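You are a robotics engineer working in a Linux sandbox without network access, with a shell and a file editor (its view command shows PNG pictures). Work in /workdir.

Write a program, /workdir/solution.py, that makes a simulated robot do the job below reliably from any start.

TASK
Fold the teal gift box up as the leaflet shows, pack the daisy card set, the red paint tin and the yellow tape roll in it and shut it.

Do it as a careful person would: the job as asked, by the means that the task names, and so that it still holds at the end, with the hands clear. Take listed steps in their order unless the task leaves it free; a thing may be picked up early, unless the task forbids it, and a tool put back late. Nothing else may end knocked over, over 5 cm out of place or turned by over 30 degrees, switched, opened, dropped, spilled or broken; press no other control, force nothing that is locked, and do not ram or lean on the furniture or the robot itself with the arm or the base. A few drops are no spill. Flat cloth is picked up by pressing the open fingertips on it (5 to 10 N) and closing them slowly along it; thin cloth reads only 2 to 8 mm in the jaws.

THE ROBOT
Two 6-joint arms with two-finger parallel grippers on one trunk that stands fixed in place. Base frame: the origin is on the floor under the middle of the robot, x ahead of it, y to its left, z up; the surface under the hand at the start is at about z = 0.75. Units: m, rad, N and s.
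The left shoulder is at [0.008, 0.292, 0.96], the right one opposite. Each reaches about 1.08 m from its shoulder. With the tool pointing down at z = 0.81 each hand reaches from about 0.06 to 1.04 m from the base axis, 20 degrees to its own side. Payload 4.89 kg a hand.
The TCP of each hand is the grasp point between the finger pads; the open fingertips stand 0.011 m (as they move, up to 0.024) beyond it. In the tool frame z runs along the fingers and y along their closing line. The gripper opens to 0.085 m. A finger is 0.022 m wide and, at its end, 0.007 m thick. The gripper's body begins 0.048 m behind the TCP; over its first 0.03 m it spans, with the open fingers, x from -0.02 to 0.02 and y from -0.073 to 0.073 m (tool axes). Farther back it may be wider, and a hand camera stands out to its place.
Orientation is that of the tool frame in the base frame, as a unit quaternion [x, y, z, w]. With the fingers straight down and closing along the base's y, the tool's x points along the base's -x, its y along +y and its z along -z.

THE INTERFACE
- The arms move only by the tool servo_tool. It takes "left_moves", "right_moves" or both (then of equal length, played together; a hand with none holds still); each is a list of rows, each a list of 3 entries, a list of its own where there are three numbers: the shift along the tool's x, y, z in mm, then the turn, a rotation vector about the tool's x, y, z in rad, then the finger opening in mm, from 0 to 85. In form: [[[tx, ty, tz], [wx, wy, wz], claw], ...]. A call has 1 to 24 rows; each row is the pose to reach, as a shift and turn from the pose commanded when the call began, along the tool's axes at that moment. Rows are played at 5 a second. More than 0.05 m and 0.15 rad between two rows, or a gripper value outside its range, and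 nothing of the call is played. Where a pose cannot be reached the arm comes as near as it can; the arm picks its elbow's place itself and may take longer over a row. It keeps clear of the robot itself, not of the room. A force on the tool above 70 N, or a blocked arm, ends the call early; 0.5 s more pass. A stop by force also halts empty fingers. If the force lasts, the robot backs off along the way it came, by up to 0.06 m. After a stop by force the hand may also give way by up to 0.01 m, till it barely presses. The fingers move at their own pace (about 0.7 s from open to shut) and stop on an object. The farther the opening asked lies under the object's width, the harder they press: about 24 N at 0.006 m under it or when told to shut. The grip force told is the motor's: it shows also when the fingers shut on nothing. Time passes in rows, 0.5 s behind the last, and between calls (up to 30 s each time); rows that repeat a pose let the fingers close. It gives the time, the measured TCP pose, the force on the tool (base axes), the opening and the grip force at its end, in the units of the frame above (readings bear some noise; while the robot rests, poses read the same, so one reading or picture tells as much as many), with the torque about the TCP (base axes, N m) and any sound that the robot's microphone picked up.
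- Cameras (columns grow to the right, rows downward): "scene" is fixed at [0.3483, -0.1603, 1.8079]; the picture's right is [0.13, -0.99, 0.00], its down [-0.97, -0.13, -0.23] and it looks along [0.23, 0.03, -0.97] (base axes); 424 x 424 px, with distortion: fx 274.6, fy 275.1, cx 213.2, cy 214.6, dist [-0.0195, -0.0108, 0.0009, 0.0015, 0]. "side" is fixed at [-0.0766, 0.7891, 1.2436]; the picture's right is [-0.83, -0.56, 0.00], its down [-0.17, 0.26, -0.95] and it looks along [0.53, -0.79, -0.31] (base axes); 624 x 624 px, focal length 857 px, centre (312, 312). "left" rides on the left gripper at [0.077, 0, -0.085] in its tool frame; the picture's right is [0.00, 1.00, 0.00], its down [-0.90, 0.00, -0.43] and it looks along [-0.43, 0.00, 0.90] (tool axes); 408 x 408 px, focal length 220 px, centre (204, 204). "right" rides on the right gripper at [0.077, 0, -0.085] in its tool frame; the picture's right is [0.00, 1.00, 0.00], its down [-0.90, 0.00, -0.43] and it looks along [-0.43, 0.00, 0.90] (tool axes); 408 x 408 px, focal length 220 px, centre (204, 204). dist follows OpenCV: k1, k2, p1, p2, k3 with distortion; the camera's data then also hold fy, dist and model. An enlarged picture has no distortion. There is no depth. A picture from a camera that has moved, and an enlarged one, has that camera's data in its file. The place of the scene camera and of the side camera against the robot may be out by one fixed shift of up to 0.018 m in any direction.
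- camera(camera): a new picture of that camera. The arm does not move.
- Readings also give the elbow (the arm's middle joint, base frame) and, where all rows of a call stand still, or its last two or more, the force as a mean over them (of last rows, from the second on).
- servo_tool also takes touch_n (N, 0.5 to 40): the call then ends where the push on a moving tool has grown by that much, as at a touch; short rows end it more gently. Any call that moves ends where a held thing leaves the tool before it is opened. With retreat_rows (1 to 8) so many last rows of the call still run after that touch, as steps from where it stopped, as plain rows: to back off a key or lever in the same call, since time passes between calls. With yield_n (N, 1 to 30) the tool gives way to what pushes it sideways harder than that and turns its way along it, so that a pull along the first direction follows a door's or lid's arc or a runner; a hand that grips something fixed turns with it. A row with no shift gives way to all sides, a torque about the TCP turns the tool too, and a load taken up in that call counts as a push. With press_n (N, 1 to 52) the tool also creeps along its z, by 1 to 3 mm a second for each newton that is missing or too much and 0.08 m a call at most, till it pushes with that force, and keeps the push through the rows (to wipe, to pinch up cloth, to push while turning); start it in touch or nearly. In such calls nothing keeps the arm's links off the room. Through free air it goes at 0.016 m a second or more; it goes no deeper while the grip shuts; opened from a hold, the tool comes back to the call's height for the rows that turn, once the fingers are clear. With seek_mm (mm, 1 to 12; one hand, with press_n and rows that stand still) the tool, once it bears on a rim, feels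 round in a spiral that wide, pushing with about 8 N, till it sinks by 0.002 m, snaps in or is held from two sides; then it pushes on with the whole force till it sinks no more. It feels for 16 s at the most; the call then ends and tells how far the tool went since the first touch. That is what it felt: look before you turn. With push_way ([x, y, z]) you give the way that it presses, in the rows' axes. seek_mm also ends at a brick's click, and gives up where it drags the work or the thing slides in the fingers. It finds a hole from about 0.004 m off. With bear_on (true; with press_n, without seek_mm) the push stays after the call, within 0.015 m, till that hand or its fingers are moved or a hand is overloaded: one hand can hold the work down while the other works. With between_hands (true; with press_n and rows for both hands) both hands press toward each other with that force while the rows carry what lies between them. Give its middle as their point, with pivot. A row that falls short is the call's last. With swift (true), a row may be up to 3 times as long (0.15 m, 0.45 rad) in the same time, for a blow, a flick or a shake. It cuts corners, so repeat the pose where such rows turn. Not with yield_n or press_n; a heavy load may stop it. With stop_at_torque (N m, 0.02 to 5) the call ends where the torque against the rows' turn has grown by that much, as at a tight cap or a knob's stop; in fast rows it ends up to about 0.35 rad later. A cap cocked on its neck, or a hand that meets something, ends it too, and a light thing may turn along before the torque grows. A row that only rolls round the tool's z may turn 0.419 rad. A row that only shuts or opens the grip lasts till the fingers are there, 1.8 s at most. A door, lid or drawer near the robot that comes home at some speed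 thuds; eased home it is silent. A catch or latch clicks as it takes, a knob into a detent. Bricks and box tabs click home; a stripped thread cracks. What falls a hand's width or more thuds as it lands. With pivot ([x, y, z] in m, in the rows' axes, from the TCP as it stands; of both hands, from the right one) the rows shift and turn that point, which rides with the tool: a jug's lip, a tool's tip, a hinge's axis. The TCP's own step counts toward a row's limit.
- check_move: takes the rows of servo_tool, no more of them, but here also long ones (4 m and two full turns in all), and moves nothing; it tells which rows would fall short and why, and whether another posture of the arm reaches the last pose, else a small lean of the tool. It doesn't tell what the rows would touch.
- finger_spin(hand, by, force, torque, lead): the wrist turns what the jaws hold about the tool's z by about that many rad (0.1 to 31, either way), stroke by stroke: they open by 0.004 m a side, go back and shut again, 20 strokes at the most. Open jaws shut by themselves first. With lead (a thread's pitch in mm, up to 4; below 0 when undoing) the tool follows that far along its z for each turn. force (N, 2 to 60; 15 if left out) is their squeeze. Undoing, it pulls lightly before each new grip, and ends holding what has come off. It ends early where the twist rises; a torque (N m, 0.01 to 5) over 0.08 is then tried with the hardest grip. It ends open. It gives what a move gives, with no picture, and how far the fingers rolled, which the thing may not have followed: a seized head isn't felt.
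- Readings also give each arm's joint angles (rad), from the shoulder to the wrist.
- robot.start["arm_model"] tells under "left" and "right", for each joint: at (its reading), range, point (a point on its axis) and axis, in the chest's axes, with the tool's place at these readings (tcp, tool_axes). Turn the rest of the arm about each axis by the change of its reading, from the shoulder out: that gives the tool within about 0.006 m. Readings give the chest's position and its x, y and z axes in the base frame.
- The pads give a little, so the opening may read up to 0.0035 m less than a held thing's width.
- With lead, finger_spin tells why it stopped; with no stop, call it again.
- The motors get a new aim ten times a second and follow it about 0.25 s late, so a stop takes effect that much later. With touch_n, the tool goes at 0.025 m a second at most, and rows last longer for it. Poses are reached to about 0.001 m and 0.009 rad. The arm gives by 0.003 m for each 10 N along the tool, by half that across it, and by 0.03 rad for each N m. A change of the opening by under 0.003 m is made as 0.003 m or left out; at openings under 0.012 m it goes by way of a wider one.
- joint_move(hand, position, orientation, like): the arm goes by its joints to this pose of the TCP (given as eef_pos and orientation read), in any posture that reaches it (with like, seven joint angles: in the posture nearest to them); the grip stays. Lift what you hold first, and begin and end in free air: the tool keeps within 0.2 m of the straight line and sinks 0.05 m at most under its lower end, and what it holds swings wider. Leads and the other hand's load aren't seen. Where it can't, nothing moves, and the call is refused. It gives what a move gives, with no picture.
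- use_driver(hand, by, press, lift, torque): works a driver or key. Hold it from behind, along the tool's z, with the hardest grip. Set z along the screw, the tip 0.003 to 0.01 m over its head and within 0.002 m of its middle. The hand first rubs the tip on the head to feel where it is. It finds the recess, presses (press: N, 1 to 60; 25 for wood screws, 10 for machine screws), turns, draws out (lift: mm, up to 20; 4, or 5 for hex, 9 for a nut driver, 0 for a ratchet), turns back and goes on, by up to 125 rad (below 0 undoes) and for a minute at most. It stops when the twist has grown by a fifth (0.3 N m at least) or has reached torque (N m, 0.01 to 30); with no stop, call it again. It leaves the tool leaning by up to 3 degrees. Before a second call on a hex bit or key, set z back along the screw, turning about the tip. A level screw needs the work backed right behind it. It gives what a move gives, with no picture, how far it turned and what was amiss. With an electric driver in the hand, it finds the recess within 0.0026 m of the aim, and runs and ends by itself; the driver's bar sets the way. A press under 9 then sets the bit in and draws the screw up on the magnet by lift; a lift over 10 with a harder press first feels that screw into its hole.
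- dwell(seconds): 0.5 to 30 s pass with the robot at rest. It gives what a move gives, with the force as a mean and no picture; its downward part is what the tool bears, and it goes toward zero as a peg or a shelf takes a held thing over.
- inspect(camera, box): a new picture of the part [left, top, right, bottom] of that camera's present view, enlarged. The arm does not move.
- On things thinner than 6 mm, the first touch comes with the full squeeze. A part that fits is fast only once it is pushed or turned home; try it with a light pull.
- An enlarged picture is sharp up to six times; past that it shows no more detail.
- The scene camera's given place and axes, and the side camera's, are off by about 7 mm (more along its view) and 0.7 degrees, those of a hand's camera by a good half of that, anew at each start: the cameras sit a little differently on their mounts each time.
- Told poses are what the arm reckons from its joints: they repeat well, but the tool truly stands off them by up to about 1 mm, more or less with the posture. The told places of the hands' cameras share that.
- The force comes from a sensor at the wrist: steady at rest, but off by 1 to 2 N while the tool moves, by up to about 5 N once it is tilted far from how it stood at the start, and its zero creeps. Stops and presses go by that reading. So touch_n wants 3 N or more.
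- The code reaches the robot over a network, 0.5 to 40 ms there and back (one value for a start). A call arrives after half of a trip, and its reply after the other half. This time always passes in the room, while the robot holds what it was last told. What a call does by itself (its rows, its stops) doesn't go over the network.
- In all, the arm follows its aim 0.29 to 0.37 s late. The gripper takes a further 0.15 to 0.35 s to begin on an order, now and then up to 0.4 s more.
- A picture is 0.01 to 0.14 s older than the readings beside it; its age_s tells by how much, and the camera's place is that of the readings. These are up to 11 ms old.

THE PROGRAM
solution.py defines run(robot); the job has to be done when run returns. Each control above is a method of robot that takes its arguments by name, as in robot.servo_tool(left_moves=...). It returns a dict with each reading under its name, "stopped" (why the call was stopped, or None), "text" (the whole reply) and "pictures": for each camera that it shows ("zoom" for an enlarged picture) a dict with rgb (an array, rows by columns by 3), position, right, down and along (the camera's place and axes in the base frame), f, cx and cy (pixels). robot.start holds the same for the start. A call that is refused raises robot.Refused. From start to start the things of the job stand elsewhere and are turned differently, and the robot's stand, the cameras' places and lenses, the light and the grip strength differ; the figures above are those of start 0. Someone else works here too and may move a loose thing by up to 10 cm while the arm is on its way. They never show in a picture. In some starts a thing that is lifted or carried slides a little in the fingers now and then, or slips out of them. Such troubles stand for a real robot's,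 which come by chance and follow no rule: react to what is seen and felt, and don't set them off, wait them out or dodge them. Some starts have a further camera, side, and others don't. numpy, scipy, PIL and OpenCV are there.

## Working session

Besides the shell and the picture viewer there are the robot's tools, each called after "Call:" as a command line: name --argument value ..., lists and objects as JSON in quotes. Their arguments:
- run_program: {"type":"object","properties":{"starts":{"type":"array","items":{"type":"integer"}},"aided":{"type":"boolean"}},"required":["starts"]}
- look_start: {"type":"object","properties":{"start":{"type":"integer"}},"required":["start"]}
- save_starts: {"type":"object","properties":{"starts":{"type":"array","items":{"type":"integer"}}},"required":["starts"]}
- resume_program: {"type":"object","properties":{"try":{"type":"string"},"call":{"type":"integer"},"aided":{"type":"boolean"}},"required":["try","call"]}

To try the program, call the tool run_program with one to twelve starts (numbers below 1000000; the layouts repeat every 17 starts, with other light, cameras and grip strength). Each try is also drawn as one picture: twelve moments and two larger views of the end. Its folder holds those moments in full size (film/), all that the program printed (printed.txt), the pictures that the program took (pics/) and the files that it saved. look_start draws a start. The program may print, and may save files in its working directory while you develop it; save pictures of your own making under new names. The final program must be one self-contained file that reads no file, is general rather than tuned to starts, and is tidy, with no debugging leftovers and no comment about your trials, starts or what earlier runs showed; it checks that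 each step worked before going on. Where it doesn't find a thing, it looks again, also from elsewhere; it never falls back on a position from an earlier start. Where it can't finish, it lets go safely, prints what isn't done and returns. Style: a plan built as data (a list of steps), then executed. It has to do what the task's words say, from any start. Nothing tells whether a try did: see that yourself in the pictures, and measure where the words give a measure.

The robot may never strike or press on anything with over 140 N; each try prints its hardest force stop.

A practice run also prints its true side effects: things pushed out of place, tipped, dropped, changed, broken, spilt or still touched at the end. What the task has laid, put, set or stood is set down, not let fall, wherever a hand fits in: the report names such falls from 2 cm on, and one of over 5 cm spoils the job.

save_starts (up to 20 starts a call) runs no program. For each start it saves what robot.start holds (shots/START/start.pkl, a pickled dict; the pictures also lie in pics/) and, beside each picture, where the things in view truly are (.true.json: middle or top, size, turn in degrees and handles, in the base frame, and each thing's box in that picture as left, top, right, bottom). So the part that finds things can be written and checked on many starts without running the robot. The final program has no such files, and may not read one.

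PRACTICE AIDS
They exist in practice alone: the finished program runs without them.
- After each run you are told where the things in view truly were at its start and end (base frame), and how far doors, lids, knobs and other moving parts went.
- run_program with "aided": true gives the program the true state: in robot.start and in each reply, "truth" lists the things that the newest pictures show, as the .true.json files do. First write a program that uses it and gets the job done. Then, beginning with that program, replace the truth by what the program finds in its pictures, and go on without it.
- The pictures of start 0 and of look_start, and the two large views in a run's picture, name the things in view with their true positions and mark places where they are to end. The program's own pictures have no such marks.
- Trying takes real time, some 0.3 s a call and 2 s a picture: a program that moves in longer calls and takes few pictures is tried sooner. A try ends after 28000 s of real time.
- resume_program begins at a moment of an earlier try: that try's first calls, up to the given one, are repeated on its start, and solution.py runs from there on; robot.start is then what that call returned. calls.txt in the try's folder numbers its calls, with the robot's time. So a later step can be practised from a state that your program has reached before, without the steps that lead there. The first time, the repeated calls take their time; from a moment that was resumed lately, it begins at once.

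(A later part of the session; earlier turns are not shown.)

Call:
run_program --starts '[1008,1009,1012,1013,1016,1018,1004,1010,1017,1014,1019,1011]' --aided false

```text
start 1008: the program ran to its end; ended at 555 s after 271 calls; force stops 0; side effects: none; picture: runs/055_start1008/film.png
truly, at the start (base frame, m): teal gift box middle [0.497, -0.067, 0.751], turned -127.0 degrees; daisy card set middle [0.512, 0.138, 0.759], turned -79.0 degrees; teal gift box inside top [0.499, -0.068, 0.753], turned -127.0 degrees; red paint tin middle [0.619, 0.128, 0.76], turned 38.0 degrees; yellow tape roll middle [0.53, -0.381, 0.759], turned -93.0 degrees; teal gift box right lid wing middle [0.576, -0.253, 0.751], turned to 0.0 degrees (shut 90.0, open 0.0); teal gift box left front ear middle [0.492, 0.075, 0.751], turned to 0.0 degrees (shut 90.0, open 0.0); teal gift box lid flap middle [0.697, -0.217, 0.751], turned to 0.0 degrees (shut 90.0, open 0.0); teal gift box lid middle [0.634, -0.17, 0.751], turned to 0.0 degrees (shut 90.0, open 0.0); teal gift box right back ear middle [0.501, -0.208, 0.751], turned to 0.0 degrees (shut 90.0, open 0.0); teal gift box left side middle [0.564, 0.021, 0.751], turned to 0.0 degrees (shut 90.0, open 0.0); teal gift box back wall middle [0.568, -0.12, 0.751], turned to -0.0 degrees (shut 90.0, open 0.0); teal gift box left back ear middle [0.633, -0.032, 0.751], turned to 0.0 degrees (shut 90.0, open 0.0); leaflet middle [0.805, -0.499, 0.883], turned -101.0 degrees; teal gift box right side middle [0.431, -0.156, 0.751], turned to 0.0 degrees (shut 90.0, open 0.0); teal gift box left lid wing middle [0.697, -0.091, 0.751], turned to 0.0 degrees (shut 90.0, open 0.0)
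truly, at the end (base frame, m): teal gift box middle [0.544, 0.081, 0.752], turned 0.0 degrees; daisy card set middle [0.43, 0.47, 0.759], turned 0.0 degrees; teal gift box inside top [0.544, 0.082, 0.753], turned 0.0 degrees; red paint tin middle [0.431, 0.575, 0.76], turned 0.0 degrees; yellow tape roll middle [0.53, -0.381, 0.759], turned -93.0 degrees; teal gift box lid flap middle [0.543, 0.331, 0.752], turned to 0.2 degrees (shut 90.0, open 0.0); teal gift box lid middle [0.544, 0.252, 0.752], turned to -0.0 degrees (shut 90.0, open 0.0); teal gift box left lid wing middle [0.443, 0.254, 0.752], turned to 0.7 degrees (shut 90.0, open 0.0); teal gift box right lid wing middle [0.645, 0.255, 0.752], turned to 0.1 degrees (shut 90.0, open 0.0); teal gift box left back ear middle [0.461, 0.149, 0.779], turned to 83.3 degrees (shut 90.0, open 0.0); teal gift box back wall middle [0.544, 0.169, 0.752], turned to -0.0 degrees (shut 90.0, open 0.0); teal gift box right back ear middle [0.617, 0.15, 0.773], turned to 81.7 degrees (shut 90.0, open 0.0); leaflet middle [0.805, -0.499, 0.883], turned -101.0 degrees; teal gift box left side middle [0.442, 0.081, 0.768], turned to 58.4 degrees (shut 90.0, open 0.0); teal gift box right side middle [0.638, 0.081, 0.77], turned to 81.0 degrees (shut 90.0, open 0.0)
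truly, parts that move: teal gift box right lid wing turns from 90 (shut) to 0 (open) degrees: 0 at the start, 0 to 0.1 on the way, 0.1 at the end; teal gift box left front ear turns from 90 (shut) to 0 (open) degrees: 0 at the start, -78.9 to 151.5 on the way, 79.5 at the end; teal gift box lid flap turns from 90 (shut) to 0 (open) degrees: 0 at the start, 0 to 0.2 on the way, 0.2 at the end; teal gift box lid turns from 90 (shut) to 0 (open) degrees: 0 at the start, 0 to 0 on the way, -0 at the end; teal gift box right back ear turns from 90 (shut) to 0 (open) degrees: 0 at the start, -77.9 to 153.2 on the way, 81.7 at the end; teal gift box left side turns from 90 (shut) to 0 (open) degrees: 0 at the start, 0 to 161.4 on the way, 58.4 at the end; teal gift box back wall turns from 90 (shut) to 0 (open) degrees: -0 at the start, -0.1 to 1.8 on the way, -0 at the end; teal gift box left back ear turns from 90 (shut) to 0 (open) degrees: 0 at the start, -78.9 to 154.8 on the way, 83.3 at the end
Not done: raise the front wall, roll the inner wall over till its tabs click, move the tray into reach, raise the back wall, bend the left wing, fold in the left wing, bend the right wing, fold in the right wing, fold in the flap, pack the daisy card set, pack the red paint tin, pack the yellow tape roll, see that all three lie in the box, shut the lid (its check failed).

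start 1009: the program ran to its end; ended at 853 s after 412 calls; force stops 0; side effects: none; picture: runs/055_start1009/film.png
truly, at the start (base frame, m): teal gift box middle [0.548, -0.13, 0.751], turned 100.0 degrees; daisy card set middle [0.575, 0.126, 0.759], turned -11.0 degrees; teal gift box inside top [0.547, -0.13, 0.753], turned 100.0 degrees; red paint tin middle [0.782, 0.001, 0.76], turned 166.0 degrees; yellow tape roll middle [0.773, -0.157, 0.759], turned -66.0 degrees; teal gift box left front ear middle [0.655, -0.223, 0.751], turned to 0.0 degrees (shut 90.0, open 0.0); teal gift box left side middle [0.567, -0.239, 0.751], turned to 0.0 degrees (shut 90.0, open 0.0); leaflet middle [0.822, -0.456, 0.883], turned -84.0 degrees; teal gift box front wall middle [0.635, -0.114, 0.751], turned to -0.0 degrees (shut 90.0, open 0.0); teal gift box left back ear middle [0.481, -0.254, 0.751], turned to 0.0 degrees (shut 90.0, open 0.0); teal gift box wall top middle [0.657, -0.11, 0.751], turned to -0.0 degrees (shut 90.0, open 0.0); teal gift box inner wall middle [0.679, -0.107, 0.751], turned to 0.0 degrees (shut 90.0, open 0.0); teal gift box right front ear middle [0.617, -0.006, 0.751], turned to 0.0 degrees (shut 90.0, open 0.0); teal gift box right side middle [0.529, -0.021, 0.751], turned to 0.0 degrees (shut 90.0, open 0.0); teal gift box back wall middle [0.461, -0.145, 0.751], turned to -0.0 degrees (shut 90.0, open 0.0); teal gift box left lid wing middle [0.395, -0.259, 0.751], turned to 0.0 degrees (shut 90.0, open 0.0)
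truly, at the end (base frame, m): teal gift box middle [0.585, 0.039, 0.751], turned -1.0 degrees; daisy card set middle [0.544, 0.042, 0.762], turned -91.0 degrees; teal gift box inside top [0.585, 0.041, 0.753], turned -1.0 degrees; red paint tin middle [0.621, 0.065, 0.763], turned 179.0 degrees; yellow tape roll middle [0.625, 0.011, 0.762], turned 55.0 degrees; teal gift box left back ear middle [0.517, 0.107, 0.77], turned to 89.2 degrees (shut 90.0, open 0.0); teal gift box back wall middle [0.587, 0.109, 0.771], turned to 86.9 degrees (shut 90.0, open 0.0); teal gift box right back ear middle [0.657, 0.104, 0.77], turned to 89.2 degrees (shut 90.0, open 0.0); leaflet middle [0.824, -0.478, 0.883], turned -82.0 degrees; teal gift box left lid wing middle [0.501, 0.046, 0.773], turned to 100.1 degrees (shut 90.0, open 0.0); teal gift box lid middle [0.585, 0.046, 0.787], turned to 95.5 degrees (shut 90.0, open 0.0); teal gift box left side middle [0.494, 0.042, 0.771], turned to 89.5 degrees (shut 90.0, open 0.0)
truly, parts that move: teal gift box left front ear turns from 90 (shut) to 0 (open) degrees: 0 at the start, -78.9 to 155.6 on the way, 89.5 at the end; teal gift box left side turns from 90 (shut) to 0 (open) degrees: 0 at the start, 0 to 161.5 on the way, 89.5 at the end; teal gift box front wall turns from 90 (shut) to 0 (open) degrees: -0 at the start, -0 to 90.8 on the way, 89.2 at the end; teal gift box left back ear turns from 90 (shut) to 0 (open) degrees: 0 at the start, -78.9 to 157 on the way, 89.2 at the end; teal gift box wall top turns from 90 (shut) to 0 (open) degrees: -0 at the start, -0.1 to 93.7 on the way, 87.2 at the end; teal gift box inner wall turns from 90 (shut) to 0 (open) degrees: 0 at the start, 0 to 123.7 on the way, 91.7 at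 the end; teal gift box right front ear turns from 90 (shut) to 0 (open) degrees: 0 at the start, -78.2 to 153 on the way, 89.5 at the end; teal gift box right side turns from 90 (shut) to 0 (open) degrees: 0 at the start, 0 to 160.6 on the way, 89.5 at the end

start 1012: the program ran to its end; ended at 804 s after 367 calls; force stops 0; side effects: none; picture: runs/055_start1012/film.png
truly, at the start (base frame, m): teal gift box middle [0.614, -0.215, 0.751], turned -87.0 degrees; daisy card set middle [0.406, -0.076, 0.759], turned -8.0 degrees; teal gift box inside top [0.616, -0.215, 0.753], turned -87.0 degrees; red paint tin middle [0.681, 0.016, 0.76], turned 17.0 degrees; yellow tape roll middle [0.62, -0.418, 0.759], turned 82.0 degrees; teal gift box left back ear middle [0.695, -0.1, 0.751], turned to 0.0 degrees (shut 90.0, open 0.0); teal gift box left side middle [0.607, -0.105, 0.751], turned to 0.0 degrees (shut 90.0, open 0.0); teal gift box right front ear middle [0.531, -0.331, 0.751], turned to 0.0 degrees (shut 90.0, open 0.0); teal gift box left front ear middle [0.518, -0.111, 0.751], turned to 0.0 degrees (shut 90.0, open 0.0); teal gift box left lid wing middle [0.782, -0.104, 0.751], turned to 0.0 degrees (shut 90.0, open 0.0); teal gift box right side middle [0.621, -0.326, 0.751], turned to 0.0 degrees (shut 90.0, open 0.0); teal gift box front wall middle [0.526, -0.221, 0.751], turned to -0.0 degrees (shut 90.0, open 0.0); teal gift box wall top middle [0.504, -0.222, 0.751], turned to -0.0 degrees (shut 90.0, open 0.0); teal gift box right back ear middle [0.708, -0.32, 0.751], turned to 0.0 degrees (shut 90.0, open 0.0); teal gift box inner wall middle [0.482, -0.223, 0.751], turned to 0.0 degrees (shut 90.0, open 0.0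); teal gift box back wall middle [0.702, -0.21, 0.751], turned to -0.0 degrees (shut 90.0, open 0.0)
truly, at the end (base frame, m): teal gift box middle [0.583, 0.039, 0.751], turned -1.0 degrees; daisy card set middle [0.542, 0.043, 0.762], turned -91.0 degrees; teal gift box inside top [0.583, 0.041, 0.753], turned -1.0 degrees; red paint tin middle [0.619, 0.065, 0.763], turned -1.0 degrees; yellow tape roll middle [0.622, 0.014, 0.762], turned -174.0 degrees; teal gift box left back ear middle [0.515, 0.106, 0.77], turned to 89.2 degrees (shut 90.0, open 0.0); teal gift box back wall middle [0.585, 0.109, 0.771], turned to 86.9 degrees (shut 90.0, open 0.0); teal gift box right back ear middle [0.654, 0.103, 0.77], turned to 89.2 degrees (shut 90.0, open 0.0); teal gift box left lid wing middle [0.499, 0.046, 0.773], turned to 100.5 degrees (shut 90.0, open 0.0); teal gift box lid middle [0.583, 0.046, 0.787], turned to 95.7 degrees (shut 90.0, open 0.0); teal gift box left side middle [0.492, 0.041, 0.771], turned to 89.6 degrees (shut 90.0, open 0.0)
truly, parts that move: teal gift box left back ear turns from 90 (shut) to 0 (open) degrees: 0 at the start, -78.9 to 154.3 on the way, 89.2 at the end; teal gift box left side turns from 90 (shut) to 0 (open) degrees: 0 at the start, 0 to 161.6 on the way, 89.6 at the end; teal gift box right front ear turns from 90 (shut) to 0 (open) degrees: 0 at the start, -78.9 to 151.8 on the way, 89.5 at the end; teal gift box left front ear turns from 90 (shut) to 0 (open) degrees: 0 at the start, -78.9 to 153.8 on the way, 89.5 at the end; teal gift box left lid wing turns from 90 (shut) to 0 (open) degrees: 0 at the start, -0.1 to 172 on the way, 100.5 at the end; teal gift box right side turns from 90 (shut) to 0 (open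) degrees: 0 at the start, 0 to 161 on the way, 89.6 at the end; teal gift box front wall turns from 90 (shut) to 0 (open) degrees: -0 at the start, -0 to 90.8 on the way, 89.2 at the end; teal gift box wall top turns from 90 (shut) to 0 (open) degrees: -0 at the start, -0 to 94 on the way, 87.6 at the end

start 1013: the program ran to its end; ended at 855 s after 400 calls; force stops 0; side effects: none; picture: runs/055_start1013/film.png
truly, at the start (base frame, m): teal gift box middle [0.706, -0.097, 0.751], turned -89.0 degrees; daisy card set middle [0.547, 0.098, 0.759], turned -28.0 degrees; teal gift box inside top [0.708, -0.097, 0.753], turned -89.0 degrees; red paint tin middle [0.66, 0.071, 0.76], turned 7.0 degrees; yellow tape roll middle [0.475, -0.239, 0.759], turned 15.0 degrees; teal gift box right front ear middle [0.62, -0.21, 0.751], turned to 0.0 degrees (shut 90.0, open 0.0); teal gift box left front ear middle [0.615, 0.011, 0.751], turned to 0.0 degrees (shut 90.0, open 0.0); teal gift box left side middle [0.704, 0.013, 0.751], turned to 0.0 degrees (shut 90.0, open 0.0); teal gift box right side middle [0.709, -0.208, 0.751], turned to 0.0 degrees (shut 90.0, open 0.0); teal gift box inner wall middle [0.574, -0.1, 0.751], turned to 0.0 degrees (shut 90.0, open 0.0); teal gift box wall top middle [0.596, -0.1, 0.751], turned to -0.0 degrees (shut 90.0, open 0.0); teal gift box front wall middle [0.618, -0.099, 0.751], turned to -0.0 degrees (shut 90.0, open 0.0); teal gift box left back ear middle [0.791, 0.015, 0.751], turned to 0.0 degrees (shut 90.0, open 0.0); teal gift box right back ear middle [0.796, -0.205, 0.751], turned to 0.0 degrees (shut 90.0, open 0.0); teal gift box back wall middle [0.795, -0.095, 0.751], turned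 to -0.0 degrees (shut 90.0, open 0.0); teal gift box left lid wing middle [0.878, 0.008, 0.751], turned to 0.0 degrees (shut 90.0, open 0.0)
truly, at the end (base frame, m): teal gift box middle [0.584, 0.038, 0.751], turned -1.0 degrees; daisy card set middle [0.542, 0.04, 0.762], turned -90.0 degrees; teal gift box inside top [0.584, 0.039, 0.753], turned -1.0 degrees; red paint tin middle [0.619, 0.064, 0.763], turned -1.0 degrees; yellow tape roll middle [0.621, 0.011, 0.762], turned -80.0 degrees; teal gift box left back ear middle [0.515, 0.104, 0.771], turned to 89.2 degrees (shut 90.0, open 0.0); teal gift box back wall middle [0.584, 0.108, 0.771], turned to 86.8 degrees (shut 90.0, open 0.0); teal gift box right back ear middle [0.654, 0.103, 0.77], turned to 89.2 degrees (shut 90.0, open 0.0); teal gift box left lid wing middle [0.499, 0.043, 0.773], turned to 100.4 degrees (shut 90.0, open 0.0); teal gift box lid middle [0.584, 0.045, 0.787], turned to 95.0 degrees (shut 90.0, open 0.0); teal gift box left side middle [0.492, 0.038, 0.771], turned to 89.4 degrees (shut 90.0, open 0.0)
truly, parts that move: teal gift box right front ear turns from 90 (shut) to 0 (open) degrees: 0 at the start, -78.5 to 152.7 on the way, 89.5 at the end; teal gift box left front ear turns from 90 (shut) to 0 (open) degrees: 0 at the start, -78.9 to 154.7 on the way, 89.5 at the end; teal gift box left side turns from 90 (shut) to 0 (open) degrees: 0 at the start, 0 to 161.5 on the way, 89.4 at the end; teal gift box right side turns from 90 (shut) to 0 (open) degrees: 0 at the start, 0 to 160.7 on the way, 89.5 at the end; teal gift box inner wall turns from 90 (shut) to 0 (open) degrees: 0 at the start, 0 to 128.3 on the way, 92.1 at the end; teal gift box wall top turns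 from 90 (shut) to 0 (open) degrees: -0 at the start, -0.1 to 93.6 on the way, 86.8 at the end; teal gift box front wall turns from 90 (shut) to 0 (open) degrees: -0 at the start, -0 to 90.7 on the way, 89.2 at the end; teal gift box left back ear turns from 90 (shut) to 0 (open) degrees: 0 at the start, -78.9 to 153.8 on the way, 89.2 at the end

start 1016: the program ran to its end; ended at 1071 s after 534 calls; force stops 0; side effects: none; picture: runs/055_start1016/film.png
truly, at the start (base frame, m): teal gift box middle [0.62, -0.024, 0.751], turned -60.0 degrees; daisy card set middle [0.385, 0.015, 0.759], turned -100.0 degrees; teal gift box inside top [0.622, -0.023, 0.753], turned -60.0 degrees; red paint tin middle [0.419, -0.151, 0.76], turned -31.0 degrees; yellow tape roll middle [0.641, -0.32, 0.759], turned -123.0 degrees; teal gift box left side middle [0.564, 0.071, 0.751], turned to 0.0 degrees (shut 90.0, open 0.0); teal gift box left back ear middle [0.64, 0.116, 0.751], turned to 0.0 degrees (shut 90.0, open 0.0); teal gift box left front ear middle [0.488, 0.026, 0.751], turned to 0.0 degrees (shut 90.0, open 0.0); teal gift box right front ear middle [0.599, -0.164, 0.751], turned to 0.0 degrees (shut 90.0, open 0.0); teal gift box back wall middle [0.697, 0.021, 0.751], turned to -0.0 degrees (shut 90.0, open 0.0); teal gift box front wall middle [0.544, -0.069, 0.751], turned to -0.0 degrees (shut 90.0, open 0.0); teal gift box left lid wing middle [0.719, 0.151, 0.751], turned to 0.0 degrees (shut 90.0, open 0.0); leaflet middle [0.885, -0.492, 0.883], turned -101.0 degrees; teal gift box right side middle [0.676, -0.119, 0.751], turned to 0.0 degrees (shut 90.0, open 0.0); teal gift box wall top middle [0.525, -0.08, 0.751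], turned to -0.0 degrees (shut 90.0, open 0.0); teal gift box inner wall middle [0.506, -0.091, 0.751], turned to 0.0 degrees (shut 90.0, open 0.0)
truly, at the end (base frame, m): teal gift box middle [0.571, 0.033, 0.751], turned 8.0 degrees; daisy card set middle [0.531, 0.047, 0.762], turned -82.0 degrees; teal gift box inside top [0.57, 0.035, 0.753], turned 8.0 degrees; red paint tin middle [0.603, 0.064, 0.763], turned 8.0 degrees; yellow tape roll middle [0.613, 0.015, 0.763], turned -147.0 degrees; teal gift box back wall middle [0.561, 0.103, 0.771], turned to 86.8 degrees (shut 90.0, open 0.0); teal gift box left back ear middle [0.493, 0.089, 0.77], turned to 89.4 degrees (shut 90.0, open 0.0); teal gift box right back ear middle [0.631, 0.108, 0.771], turned to 89.2 degrees (shut 90.0, open 0.0); teal gift box lid middle [0.57, 0.04, 0.788], turned to 94.7 degrees (shut 90.0, open 0.0)
truly, parts that move: teal gift box left side turns from 90 (shut) to 0 (open) degrees: 0 at the start, 0 to 161.5 on the way, 92 at the end; teal gift box left back ear turns from 90 (shut) to 0 (open) degrees: 0 at the start, -78.9 to 154.5 on the way, 89.4 at the end; teal gift box left front ear turns from 90 (shut) to 0 (open) degrees: 0 at the start, -78.9 to 153.3 on the way, 89.5 at the end; teal gift box right front ear turns from 90 (shut) to 0 (open) degrees: 0 at the start, -78.7 to 154.4 on the way, 89.5 at the end; teal gift box back wall turns from 90 (shut) to 0 (open) degrees: -0 at the start, -0.2 to 90.7 on the way, 86.8 at the end; teal gift box front wall turns from 90 (shut) to 0 (open) degrees: -0 at the start, -0 to 90.8 on the way, 89.2 at the end; teal gift box left lid wing turns from 90 (shut) to 0 (open) degrees: 0 at the start, 0 to 167.1 on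 the way, 97.8 at the end; teal gift box right side turns from 90 (shut) to 0 (open) degrees: 0 at the start, 0 to 160.7 on the way, 89.3 at the end

start 1018: the program ran to its end; ended at 834 s after 403 calls; force stops 0; side effects: none; picture: runs/055_start1018/film.png
truly, at the start (base frame, m): teal gift box middle [0.624, -0.111, 0.751], turned -99.0 degrees; daisy card set middle [0.403, 0.013, 0.759], turned 44.0 degrees; teal gift box inside top [0.625, -0.111, 0.753], turned -99.0 degrees; red paint tin middle [0.688, 0.096, 0.76], turned -144.0 degrees; yellow tape roll middle [0.398, -0.134, 0.759], turned 91.0 degrees; leaflet middle [0.812, -0.501, 0.883], turned -104.0 degrees; teal gift box right back ear middle [0.694, -0.233, 0.751], turned to 0.0 degrees (shut 90.0, open 0.0); teal gift box right side middle [0.607, -0.22, 0.751], turned to 0.0 degrees (shut 90.0, open 0.0); teal gift box right lid wing middle [0.78, -0.237, 0.751], turned to 0.0 degrees (shut 90.0, open 0.0); teal gift box right front ear middle [0.519, -0.206, 0.751], turned to 0.0 degrees (shut 90.0, open 0.0); teal gift box left side middle [0.641, -0.001, 0.751], turned to 0.0 degrees (shut 90.0, open 0.0); teal gift box left front ear middle [0.552, 0.012, 0.751], turned to 0.0 degrees (shut 90.0, open 0.0); teal gift box left back ear middle [0.727, -0.015, 0.751], turned to 0.0 degrees (shut 90.0, open 0.0); teal gift box back wall middle [0.711, -0.124, 0.751], turned to -0.0 degrees (shut 90.0, open 0.0); teal gift box left lid wing middle [0.811, -0.037, 0.751], turned to 0.0 degrees (shut 90.0, open 0.0); teal gift box lid middle [0.793, -0.137, 0.751], turned to 0.0 degrees (shut 90.0, open 0.0)
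truly, at the end (base frame, m): teal gift box middle [0.585, 0.035, 0.751], turned -1.0 degrees; daisy card set middle [0.542, 0.034, 0.762], turned -91.0 degrees; teal gift box inside top [0.585, 0.037, 0.753], turned -1.0 degrees; red paint tin middle [0.623, 0.06, 0.763], turned 178.0 degrees; yellow tape roll middle [0.622, 0.003, 0.762], turned -7.0 degrees; teal gift box left back ear middle [0.517, 0.103, 0.771], turned to 89.2 degrees (shut 90.0, open 0.0); teal gift box back wall middle [0.587, 0.106, 0.771], turned to 86.7 degrees (shut 90.0, open 0.0); leaflet middle [0.812, -0.501, 0.883], turned -104.0 degrees; teal gift box right back ear middle [0.656, 0.1, 0.771], turned to 89.2 degrees (shut 90.0, open 0.0); teal gift box left lid wing middle [0.5, 0.042, 0.775], turned to 98.2 degrees (shut 90.0, open 0.0); teal gift box lid middle [0.585, 0.042, 0.788], turned to 94.1 degrees (shut 90.0, open 0.0); teal gift box left side middle [0.493, 0.037, 0.771], turned to 89.2 degrees (shut 90.0, open 0.0)
truly, parts that move: teal gift box right back ear turns from 90 (shut) to 0 (open) degrees: 0 at the start, -78.9 to 154.7 on the way, 89.2 at the end; teal gift box right side turns from 90 (shut) to 0 (open) degrees: 0 at the start, 0 to 160.9 on the way, 89.3 at the end; teal gift box right lid wing turns from 90 (shut) to 0 (open) degrees: 0 at the start, 0 to 166.7 on the way, 97.1 at the end; teal gift box right front ear turns from 90 (shut) to 0 (open) degrees: 0 at the start, -78.9 to 152.6 on the way, 89.5 at the end; teal gift box left side turns from 90 (shut) to 0 (open) degrees: 0 at the start, 0 to 161.6 on the way, 89.2 at the end; teal gift box left front ear turns from 90 (shut) to 0 (open) degrees: 0 at the start, -78.9 to 153.4 on the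 way, 89.5 at the end; teal gift box left back ear turns from 90 (shut) to 0 (open) degrees: 0 at the start, -78.9 to 153.5 on the way, 89.2 at the end; teal gift box back wall turns from 90 (shut) to 0 (open) degrees: -0 at the start, -0.2 to 90.7 on the way, 86.7 at the end

start 1004: the program ran to its end; ended at 802 s after 380 calls; force stops 0; side effects: none; picture: runs/055_start1004/film.png
truly, at the start (base frame, m): teal gift box middle [0.388, -0.232, 0.751], turned 147.0 degrees; daisy card set middle [0.602, 0.002, 0.759], turned -171.0 degrees; teal gift box inside top [0.387, -0.233, 0.753], turned 147.0 degrees; red paint tin middle [0.7, 0.017, 0.76], turned 66.0 degrees; yellow tape roll middle [0.699, -0.16, 0.759], turned 113.0 degrees; teal gift box inner wall middle [0.46, -0.12, 0.751], turned to 0.0 degrees (shut 90.0, open 0.0); leaflet middle [0.808, -0.433, 0.883], turned -102.0 degrees; teal gift box wall top middle [0.448, -0.139, 0.751], turned to -0.0 degrees (shut 90.0, open 0.0); teal gift box front wall middle [0.436, -0.157, 0.751], turned to -0.0 degrees (shut 90.0, open 0.0); teal gift box left back ear middle [0.434, -0.365, 0.751], turned to 0.0 degrees (shut 90.0, open 0.0); teal gift box left lid wing middle [0.379, -0.433, 0.751], turned to 0.0 degrees (shut 90.0, open 0.0); teal gift box right front ear middle [0.343, -0.097, 0.751], turned to 0.0 degrees (shut 90.0, open 0.0); teal gift box left front ear middle [0.529, -0.216, 0.751], turned to 0.0 degrees (shut 90.0, open 0.0); teal gift box left side middle [0.481, -0.291, 0.751], turned to 0.0 degrees (shut 90.0, open 0.0); teal gift box back wall middle [0.341, -0.306, 0.751], turned to -0.0 degrees (shut 90.0, open 0.0); teal gift box lid middle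 [0.296, -0.376, 0.751], turned to 0.0 degrees (shut 90.0, open 0.0)
truly, at the end (base frame, m): teal gift box middle [0.585, 0.038, 0.751], turned -1.0 degrees; daisy card set middle [0.544, 0.04, 0.762], turned 88.0 degrees; teal gift box inside top [0.585, 0.04, 0.753], turned -1.0 degrees; red paint tin middle [0.622, 0.064, 0.763], turned -2.0 degrees; yellow tape roll middle [0.623, 0.009, 0.762], turned -127.0 degrees; teal gift box left back ear middle [0.517, 0.106, 0.77], turned to 89.2 degrees (shut 90.0, open 0.0); teal gift box back wall middle [0.586, 0.108, 0.771], turned to 86.8 degrees (shut 90.0, open 0.0); leaflet middle [0.808, -0.433, 0.883], turned -102.0 degrees; teal gift box right back ear middle [0.656, 0.102, 0.771], turned to 89.2 degrees (shut 90.0, open 0.0); teal gift box left lid wing middle [0.499, 0.045, 0.773], turned to 92.8 degrees (shut 90.0, open 0.0); teal gift box lid middle [0.585, 0.045, 0.788], turned to 94.9 degrees (shut 90.0, open 0.0); teal gift box left side middle [0.493, 0.04, 0.771], turned to 89.6 degrees (shut 90.0, open 0.0)
truly, parts that move: teal gift box inner wall turns from 90 (shut) to 0 (open) degrees: 0 at the start, 0 to 123.9 on the way, 91.4 at the end; teal gift box wall top turns from 90 (shut) to 0 (open) degrees: -0 at the start, -0 to 93.8 on the way, 87.5 at the end; teal gift box front wall turns from 90 (shut) to 0 (open) degrees: -0 at the start, -0 to 90.7 on the way, 89.2 at the end; teal gift box left back ear turns from 90 (shut) to 0 (open) degrees: 0 at the start, -78.9 to 153.9 on the way, 89.2 at the end; teal gift box left lid wing turns from 90 (shut) to 0 (open) degrees: 0 at the start, -0.1 to 172 on the way, 92.8 at the end; teal gift box right front ear turns from 90 (shut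) to 0 (open) degrees: 0 at the start, -77.9 to 154.5 on the way, 89.5 at the end; teal gift box left front ear turns from 90 (shut) to 0 (open) degrees: 0 at the start, -78.9 to 153 on the way, 89.5 at the end; teal gift box left side turns from 90 (shut) to 0 (open) degrees: 0 at the start, 0 to 161.5 on the way, 89.6 at the end

start 1010: the program ran to its end; ended at 865 s after 411 calls; force stops 0; side effects: none; picture: runs/055_start1010/film.png
truly, at the start (base frame, m): teal gift box middle [0.694, -0.129, 0.751], turned -71.0 degrees; daisy card set middle [0.589, 0.074, 0.759], turned -150.0 degrees; teal gift box inside top [0.696, -0.128, 0.753], turned -71.0 degrees; red paint tin middle [0.463, 0.009, 0.76], turned 65.0 degrees; yellow tape roll middle [0.466, -0.146, 0.759], turned 21.0 degrees; teal gift box right front ear middle [0.646, -0.262, 0.751], turned to 0.0 degrees (shut 90.0, open 0.0); teal gift box inner wall middle [0.569, -0.173, 0.751], turned to 0.0 degrees (shut 90.0, open 0.0); teal gift box right side middle [0.73, -0.233, 0.751], turned to 0.0 degrees (shut 90.0, open 0.0); teal gift box wall top middle [0.589, -0.165, 0.751], turned to -0.0 degrees (shut 90.0, open 0.0); teal gift box front wall middle [0.611, -0.158, 0.751], turned to -0.0 degrees (shut 90.0, open 0.0); teal gift box left back ear middle [0.74, 0.004, 0.751], turned to 0.0 degrees (shut 90.0, open 0.0); teal gift box left lid wing middle [0.825, 0.024, 0.751], turned to 0.0 degrees (shut 90.0, open 0.0); teal gift box left side middle [0.657, -0.024, 0.751], turned to 0.0 degrees (shut 90.0, open 0.0); teal gift box right back ear middle [0.813, -0.204, 0.751], turned to 0.0 degrees (shut 90.0, open 0.0); leaflet middle [0.881, -0.504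, 0.883], turned -102.0 degrees; teal gift box left front ear middle [0.573, -0.054, 0.751], turned to 0.0 degrees (shut 90.0, open 0.0)
truly, at the end (base frame, m): teal gift box middle [0.584, 0.042, 0.751], turned -2.0 degrees; daisy card set middle [0.543, 0.045, 0.762], turned 88.0 degrees; teal gift box inside top [0.584, 0.043, 0.753], turned -2.0 degrees; red paint tin middle [0.621, 0.068, 0.763], turned 178.0 degrees; yellow tape roll middle [0.622, 0.014, 0.762], turned -81.0 degrees; teal gift box left back ear middle [0.516, 0.109, 0.77], turned to 89.2 degrees (shut 90.0, open 0.0); teal gift box back wall middle [0.586, 0.112, 0.771], turned to 86.8 degrees (shut 90.0, open 0.0); teal gift box right back ear middle [0.656, 0.106, 0.771], turned to 89.2 degrees (shut 90.0, open 0.0); teal gift box left lid wing middle [0.5, 0.049, 0.774], turned to 101.3 degrees (shut 90.0, open 0.0); teal gift box lid middle [0.584, 0.049, 0.788], turned to 94.4 degrees (shut 90.0, open 0.0); teal gift box left side middle [0.492, 0.044, 0.771], turned to 89.6 degrees (shut 90.0, open 0.0)
truly, parts that move: teal gift box right front ear turns from 90 (shut) to 0 (open) degrees: 0 at the start, -78.8 to 154.1 on the way, 89.5 at the end; teal gift box inner wall turns from 90 (shut) to 0 (open) degrees: 0 at the start, 0 to 128.2 on the way, 91.5 at the end; teal gift box right side turns from 90 (shut) to 0 (open) degrees: 0 at the start, 0 to 160.8 on the way, 89.5 at the end; teal gift box wall top turns from 90 (shut) to 0 (open) degrees: -0 at the start, -0.1 to 94.1 on the way, 87.4 at the end; teal gift box front wall turns from 90 (shut) to 0 (open) degrees: -0 at the start, -0 to 90.7 on the way, 89.2 at the end; teal gift box left back ear turns from 90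 (shut) to 0 (open) degrees: 0 at the start, -78.9 to 156.9 on the way, 89.2 at the end; teal gift box left lid wing turns from 90 (shut) to 0 (open) degrees: 0 at the start, -0.1 to 172 on the way, 101.3 at the end; teal gift box left side turns from 90 (shut) to 0 (open) degrees: 0 at the start, 0 to 161.5 on the way, 89.6 at the end

start 1017: the program ran to its end; ended at 826 s after 408 calls; force stops 0; side effects: none; picture: runs/055_start1017/film.png
truly, at the start (base frame, m): teal gift box middle [0.501, -0.187, 0.751], turned -70.0 degrees; daisy card set middle [0.566, 0.042, 0.759], turned 34.0 degrees; teal gift box inside top [0.502, -0.186, 0.753], turned -70.0 degrees; red paint tin middle [0.715, 0.036, 0.76], turned 153.0 degrees; yellow tape roll middle [0.616, -0.395, 0.759], turned -61.0 degrees; teal gift box right side middle [0.539, -0.29, 0.751], turned to 0.0 degrees (shut 90.0, open 0.0); teal gift box right front ear middle [0.455, -0.321, 0.751], turned to 0.0 degrees (shut 90.0, open 0.0); teal gift box right back ear middle [0.621, -0.26, 0.751], turned to 0.0 degrees (shut 90.0, open 0.0); teal gift box front wall middle [0.418, -0.217, 0.751], turned to -0.0 degrees (shut 90.0, open 0.0); teal gift box right lid wing middle [0.699, -0.221, 0.751], turned to 0.0 degrees (shut 90.0, open 0.0); leaflet middle [0.801, -0.542, 0.883], turned -98.0 degrees; teal gift box wall top middle [0.397, -0.225, 0.751], turned to -0.0 degrees (shut 90.0, open 0.0); teal gift box back wall middle [0.584, -0.156, 0.751], turned to -0.0 degrees (shut 90.0, open 0.0); teal gift box inner wall middle [0.376, -0.232, 0.751], turned to 0.0 degrees (shut 90.0, open 0.0); teal gift box left lid wing middle [0.629, -0.032, 0.751], turned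 to 0.0 degrees (shut 90.0, open 0.0); teal gift box left back ear middle [0.545, -0.053, 0.751], turned to 0.0 degrees (shut 90.0, open 0.0)
truly, at the end (base frame, m): teal gift box middle [0.585, 0.039, 0.751], turned -1.0 degrees; daisy card set middle [0.542, 0.04, 0.762], turned -91.0 degrees; teal gift box inside top [0.585, 0.04, 0.753], turned -1.0 degrees; red paint tin middle [0.621, 0.064, 0.763], turned 179.0 degrees; yellow tape roll middle [0.619, 0.028, 0.775], turned 136.0 degrees; teal gift box lid flap middle [0.589, 0.24, 0.868], turned to 48.4 degrees (shut 90.0, open 0.0); teal gift box left lid wing middle [0.502, 0.184, 0.827], turned to 94.6 degrees (shut 90.0, open 0.0); teal gift box lid middle [0.588, 0.188, 0.814], turned to 0.3 degrees (shut 90.0, open 0.0); teal gift box right lid wing middle [0.673, 0.18, 0.827], turned to 95.8 degrees (shut 90.0, open 0.0); teal gift box left back ear middle [0.516, 0.108, 0.771], turned to 83.9 degrees (shut 90.0, open 0.0); teal gift box back wall middle [0.587, 0.123, 0.763], turned to 37.7 degrees (shut 90.0, open 0.0); leaflet middle [0.801, -0.542, 0.883], turned -98.0 degrees; teal gift box right back ear middle [0.656, 0.105, 0.77], turned to 84.3 degrees (shut 90.0, open 0.0); teal gift box left side middle [0.493, 0.041, 0.771], turned to 89.2 degrees (shut 90.0, open 0.0)
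truly, parts that move: teal gift box right side turns from 90 (shut) to 0 (open) degrees: 0 at the start, 0 to 160.8 on the way, 89.5 at the end; teal gift box right front ear turns from 90 (shut) to 0 (open) degrees: 0 at the start, -78.9 to 153.6 on the way, 89.5 at the end; teal gift box right back ear turns from 90 (shut) to 0 (open) degrees: 0 at the start, -78.8 to 155.2 on the way, 84.3 at the end; teal gift box front wall turns from 90 (shut) to 0 (open) degrees: -0 at the start, -0 to 90.7 on the way, 89.2 at the end; teal gift box right lid wing turns from 90 (shut) to 0 (open) degrees: 0 at the start, 0 to 172 on the way, 95.8 at the end; teal gift box wall top turns from 90 (shut) to 0 (open) degrees: -0 at the start, -0.1 to 94 on the way, 87.3 at the end; teal gift box back wall turns from 90 (shut) to 0 (open) degrees: -0 at the start, -0.2 to 89.6 on the way, 37.7 at the end; teal gift box inner wall turns from 90 (shut) to 0 (open) degrees: 0 at the start, 0 to 123.9 on the way, 91.6 at the end
Not done: pack the yellow tape roll, see that all three lie in the box, shut the lid (the yellow tape roll could not be picked up).

start 1014: the program ran to its end; ended at 870 s after 422 calls; force stops 0; side effects: none; picture: runs/055_start1014/film.png
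truly, at the start (base frame, m): teal gift box middle [0.436, -0.357, 0.751], turned -26.0 degrees; daisy card set middle [0.527, 0.064, 0.759], turned 21.0 degrees; teal gift box inside top [0.437, -0.356, 0.753], turned -26.0 degrees; red paint tin middle [0.643, -0.052, 0.76], turned -84.0 degrees; yellow tape roll middle [0.434, -0.007, 0.759], turned 119.0 degrees; teal gift box right side middle [0.536, -0.405, 0.751], turned to 0.0 degrees (shut 90.0, open 0.0); teal gift box right back ear middle [0.574, -0.326, 0.751], turned to 0.0 degrees (shut 90.0, open 0.0); teal gift box right front ear middle [0.497, -0.485, 0.751], turned to 0.0 degrees (shut 90.0, open 0.0); leaflet middle [0.844, -0.46, 0.883], turned -97.0 degrees; teal gift box right lid wing middle [0.603, -0.244, 0.751], turned to 0.0 degrees (shut 90.0, open 0.0); teal gift box back wall middle [0.475, -0.278, 0.751], turned to -0.0 degrees (shut 90.0, open 0.0); teal gift box front wall middle [0.398, -0.437, 0.751], turned to -0.0 degrees (shut 90.0, open 0.0); teal gift box wall top middle [0.388, -0.457, 0.751], turned to -0.0 degrees (shut 90.0, open 0.0); teal gift box lid flap middle [0.545, -0.132, 0.751], turned to 0.0 degrees (shut 90.0, open 0.0); teal gift box inner wall middle [0.379, -0.476, 0.751], turned to 0.0 degrees (shut 90.0, open 0.0); teal gift box lid middle [0.511, -0.203, 0.751], turned to 0.0 degrees (shut 90.0, open 0.0)
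truly, at the end (base frame, m): teal gift box middle [0.584, 0.039, 0.751], turned -1.0 degrees; daisy card set middle [0.542, 0.041, 0.762], turned -91.0 degrees; teal gift box inside top [0.584, 0.041, 0.753], turned -1.0 degrees; red paint tin middle [0.62, 0.064, 0.763], turned -1.0 degrees; yellow tape roll middle [0.623, 0.009, 0.762], turned 13.0 degrees; teal gift box left back ear middle [0.516, 0.106, 0.771], turned to 89.2 degrees (shut 90.0, open 0.0); teal gift box back wall middle [0.586, 0.109, 0.771], turned to 86.8 degrees (shut 90.0, open 0.0); teal gift box right back ear middle [0.655, 0.103, 0.771], turned to 89.2 degrees (shut 90.0, open 0.0); teal gift box left lid wing middle [0.499, 0.046, 0.773], turned to 96.7 degrees (shut 90.0, open 0.0); teal gift box lid middle [0.584, 0.046, 0.787], turned to 95.1 degrees (shut 90.0, open 0.0); leaflet middle [0.844, -0.46, 0.883], turned -97.0 degrees; teal gift box left side middle [0.493, 0.041, 0.771], turned to 89.4 degrees (shut 90.0, open 0.0)
truly, parts that move: teal gift box right side turns from 90 (shut) to 0 (open) degrees: 0 at the start, 0 to 160.9 on the way, 89.4 at the end; teal gift box right back ear turns from 90 (shut) to 0 (open) degrees: 0 at the start, -78.9 to 153.2 on the way, 89.2 at the end; teal gift box right front ear turns from 90 (shut) to 0 (open) degrees: 0 at the start, -78.9 to 152.8 on the way, 89.5 at the end; teal gift box right lid wing turns from 90 (shut) to 0 (open) degrees: 0 at the start, 0 to 167.9 on the way, 97.9 at the end; teal gift box back wall turns from 90 (shut) to 0 (open) degrees: -0 at the start, -0.3 to 90.7 on the way, 86.8 at the end; teal gift box front wall turns from 90 (shut) to 0 (open) degrees: -0 at the start, -0 to 90.7 on the way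, 89.2 at the end; teal gift box wall top turns from 90 (shut) to 0 (open) degrees: -0 at the start, -0.1 to 93.7 on the way, 87 at the end; teal gift box lid flap turns from 90 (shut) to 0 (open) degrees: 0 at the start, -0.5 to 95.9 on the way, 84.2 at the end

start 1019: the program ran to its end; ended at 778 s after 368 calls; force stops 0; side effects: none; picture: runs/055_start1019/film.png
truly, at the start (base frame, m): teal gift box middle [0.702, -0.173, 0.752], turned 69.0 degrees; daisy card set middle [0.31, -0.058, 0.759], turned 67.0 degrees; teal gift box inside top [0.7, -0.173, 0.753], turned 69.0 degrees; red paint tin middle [0.565, 0.074, 0.76], turned 65.0 degrees; yellow tape roll middle [0.414, -0.316, 0.759], turned 158.0 degrees; leaflet middle [0.811, -0.533, 0.883], turned -105.0 degrees; teal gift box right lid wing middle [0.575, -0.018, 0.752], turned to 0.0 degrees (shut 90.0, open 0.0); teal gift box right back ear middle [0.659, -0.039, 0.752], turned to 0.0 degrees (shut 90.0, open 0.0); teal gift box right side middle [0.741, -0.07, 0.752], turned to -0.0 degrees (shut 90.0, open 0.0); teal gift box left side middle [0.663, -0.277, 0.752], turned to -0.0 degrees (shut 90.0, open 0.0); teal gift box lid middle [0.541, -0.113, 0.752], turned to 0.0 degrees (shut 90.0, open 0.0); teal gift box left front ear middle [0.746, -0.308, 0.752], turned to 0.0 degrees (shut 90.0, open 0.0); teal gift box back wall middle [0.619, -0.142, 0.752], turned to -0.0 degrees (shut 90.0, open 0.0); teal gift box left back ear middle [0.581, -0.246, 0.752], turned to 0.0 degrees (shut 90.0, open 0.0); teal gift box lid flap middle [0.468, -0.085, 0.752], turned to 0.0 degrees (shut 90.0, open 0.0); teal gift box right front ear middle [0.824,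 -0.101, 0.752], turned to -0.0 degrees (shut 90.0, open 0.0)
truly, at the end (base frame, m): teal gift box middle [0.586, 0.037, 0.751], turned -2.0 degrees; daisy card set middle [0.544, 0.04, 0.762], turned 88.0 degrees; teal gift box inside top [0.586, 0.039, 0.753], turned -2.0 degrees; red paint tin middle [0.624, 0.061, 0.763], turned -2.0 degrees; yellow tape roll middle [0.626, 0.014, 0.762], turned -116.0 degrees; teal gift box left back ear middle [0.518, 0.106, 0.77], turned to 89.2 degrees (shut 90.0, open 0.0); teal gift box back wall middle [0.588, 0.108, 0.771], turned to 86.8 degrees (shut 90.0, open 0.0); leaflet middle [0.811, -0.533, 0.883], turned -105.0 degrees; teal gift box right back ear middle [0.658, 0.101, 0.771], turned to 89.2 degrees (shut 90.0, open 0.0); teal gift box left lid wing middle [0.502, 0.045, 0.773], turned to 99.2 degrees (shut 90.0, open 0.0); teal gift box lid middle [0.586, 0.045, 0.787], turned to 95.0 degrees (shut 90.0, open 0.0); teal gift box left side middle [0.494, 0.04, 0.771], turned to 89.5 degrees (shut 90.0, open 0.0)
truly, parts that move: teal gift box right lid wing turns from 90 (shut) to 0 (open) degrees: 0 at the start, 0 to 172 on the way, 100.4 at the end; teal gift box right back ear turns from 90 (shut) to 0 (open) degrees: 0 at the start, -78.9 to 154.2 on the way, 89.2 at the end; teal gift box right side turns from 90 (shut) to 0 (open) degrees: -0 at the start, -0 to 160.9 on the way, 89.3 at the end; teal gift box left side turns from 90 (shut) to 0 (open) degrees: -0 at the start, -0 to 161.6 on the way, 89.5 at the end; teal gift box lid turns from 90 (shut) to 0 (open) degrees: 0 at the start, 0 to 95 on the way, 95 at the end; teal gift box left front ear turns from 90 (shut) to 0 (open) degrees: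 0 at the start, -78.9 to 154.2 on the way, 89.5 at the end; teal gift box back wall turns from 90 (shut) to 0 (open) degrees: -0 at the start, -0.3 to 90.7 on the way, 86.8 at the end; teal gift box left back ear turns from 90 (shut) to 0 (open) degrees: 0 at the start, -78.9 to 156.6 on the way, 89.2 at the end

start 1011: the program ran to its end; ended at 820 s after 369 calls; force stops 0; side effects: none; picture: runs/055_start1011/film.png
truly, at the start (base frame, m): teal gift box middle [0.67, -0.156, 0.751], turned -78.0 degrees; daisy card set middle [0.43, -0.248, 0.759], turned 90.0 degrees; teal gift box inside top [0.671, -0.155, 0.753], turned -78.0 degrees; red paint tin middle [0.669, 0.002, 0.76], turned 12.0 degrees; yellow tape roll middle [0.315, -0.401, 0.759], turned 11.0 degrees; teal gift box right front ear middle [0.606, -0.282, 0.751], turned to 0.0 degrees (shut 90.0, open 0.0); teal gift box inner wall middle [0.54, -0.184, 0.751], turned to 0.0 degrees (shut 90.0, open 0.0); teal gift box wall top middle [0.562, -0.179, 0.751], turned to -0.0 degrees (shut 90.0, open 0.0); teal gift box front wall middle [0.583, -0.174, 0.751], turned to -0.0 degrees (shut 90.0, open 0.0); teal gift box left front ear middle [0.559, -0.067, 0.751], turned to 0.0 degrees (shut 90.0, open 0.0); teal gift box left side middle [0.646, -0.047, 0.751], turned to 0.0 degrees (shut 90.0, open 0.0); teal gift box right side middle [0.693, -0.264, 0.751], turned to 0.0 degrees (shut 90.0, open 0.0); teal gift box left back ear middle [0.732, -0.029, 0.751], turned to 0.0 degrees (shut 90.0, open 0.0); leaflet middle [0.782, -0.545, 0.883], turned -98.0 degrees; teal gift box right back ear middle [0.779, -0.245, 0.751], turned to 0.0 degrees (shut 90.0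, open 0.0); teal gift box back wall middle [0.756, -0.137, 0.751], turned to -0.0 degrees (shut 90.0, open 0.0)
truly, at the end (base frame, m): teal gift box middle [0.586, 0.031, 0.751], turned -3.0 degrees; daisy card set middle [0.543, 0.033, 0.762], turned 87.0 degrees; teal gift box inside top [0.586, 0.032, 0.753], turned -3.0 degrees; red paint tin middle [0.625, 0.054, 0.763], turned -3.0 degrees; yellow tape roll middle [0.623, 0.001, 0.762], turned 104.0 degrees; teal gift box left back ear middle [0.52, 0.1, 0.771], turned to 89.2 degrees (shut 90.0, open 0.0); leaflet middle [0.782, -0.545, 0.883], turned -98.0 degrees; teal gift box back wall middle [0.59, 0.101, 0.771], turned to 86.7 degrees (shut 90.0, open 0.0); teal gift box right back ear middle [0.659, 0.093, 0.771], turned to 89.2 degrees (shut 90.0, open 0.0); teal gift box left lid wing middle [0.5, 0.04, 0.775], turned to 93.2 degrees (shut 90.0, open 0.0); teal gift box lid middle [0.587, 0.038, 0.789], turned to 93.6 degrees (shut 90.0, open 0.0); teal gift box left side middle [0.495, 0.035, 0.771], turned to 89.2 degrees (shut 90.0, open 0.0)
truly, parts that move: teal gift box right front ear turns from 90 (shut) to 0 (open) degrees: 0 at the start, -78.7 to 150.8 on the way, 89.5 at the end; teal gift box inner wall turns from 90 (shut) to 0 (open) degrees: 0 at the start, 0 to 124.7 on the way, 92 at the end; teal gift box wall top turns from 90 (shut) to 0 (open) degrees: -0 at the start, -0 to 93.7 on the way, 86.9 at the end; teal gift box front wall turns from 90 (shut) to 0 (open) degrees: -0 at the start, -0 to 90.7 on the way, 89.2 at the end; teal gift box left front ear turns from 90 (shut) to 0 (open) degrees: 0 at the start, -78.9 to 154 on the way, 89.5 at the end; teal gift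 box left side turns from 90 (shut) to 0 (open) degrees: 0 at the start, 0 to 161.5 on the way, 89.2 at the end; teal gift box right side turns from 90 (shut) to 0 (open) degrees: 0 at the start, 0 to 160.7 on the way, 89.3 at the end; teal gift box left back ear turns from 90 (shut) to 0 (open) degrees: 0 at the start, -78.9 to 155.5 on the way, 89.2 at the end
```

```bash
cd /workdir
cp solution.py dev/solution_055.py; cd runs/055_start1008; ls . film; ls pics | wc -l; tail -62 calls.txt | cut -c1-220
```

```text
.:
calls.txt
film
film.png
pics
printed.txt
solution.py

film:
00_0s.png
01_27s.png
02_54s.png
03_79s.png
04_102s.png
05_134s.png
06_184s.png
07_239s.png
08_299s.png
09_371s.png
10_460s.png
11_555s.png
80
210 426.6 s servo_tool
211 428.9 s servo_tool
212 431.2 s servo_tool
213 435.8 s servo_tool
214 436.6 s servo_tool
215 439.7 s servo_tool
216 440.6 s servo_tool
217 440.6 s inspect
218 445.6 s servo_tool
219 446.5 s servo_tool
220 448.8 s servo_tool
221 450.5 s servo_tool
222 451.8 s servo_tool
223 454.9 s servo_tool
224 458.2 s servo_tool
225 460.1 s servo_tool
226 461.8 s servo_tool
227 463.5 s servo_tool
228 464.4 s servo_tool
229 468.6 s servo_tool
230 472.6 s servo_tool
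231 474.9 s servo_tool
232 476.4 s servo_tool
233 480.3 s servo_tool
234 481.2 s servo_tool
235 481.2 s inspect
236 483.0 s servo_tool
237 483.9 s servo_tool
238 485.4 s servo_tool
239 486.5 s servo_tool
240 488.8 s servo_tool
241 491.1 s servo_tool
242 495.0 s servo_tool
243 495.9 s servo_tool
244 498.9 s servo_tool
245 499.8 s servo_tool
246 499.9 s inspect
247 504.9 s servo_tool
248 507.1 s servo_tool
249 508.9 s servo_tool
250 510.1 s servo_tool
251 513.1 s servo_tool
252 516.4 s servo_tool
253 518.5 s servo_tool
254 520.1 s servo_tool
255 521.9 s servo_tool
256 522.8 s servo_tool
257 527.0 s servo_tool
258 530.9 s servo_tool
259 533.2 s servo_tool
260 534.7 s servo_tool
261 538.6 s servo_tool
262 539.5 s servo_tool
263 539.5 s inspect
264 541.3 s servo_tool
265 542.2 s servo_tool
266 543.7 s servo_tool
267 544.8 s servo_tool
268 547.1 s servo_tool
269 549.4 s servo_tool
270 553.3 s servo_tool
271 555.2 s servo_tool
```

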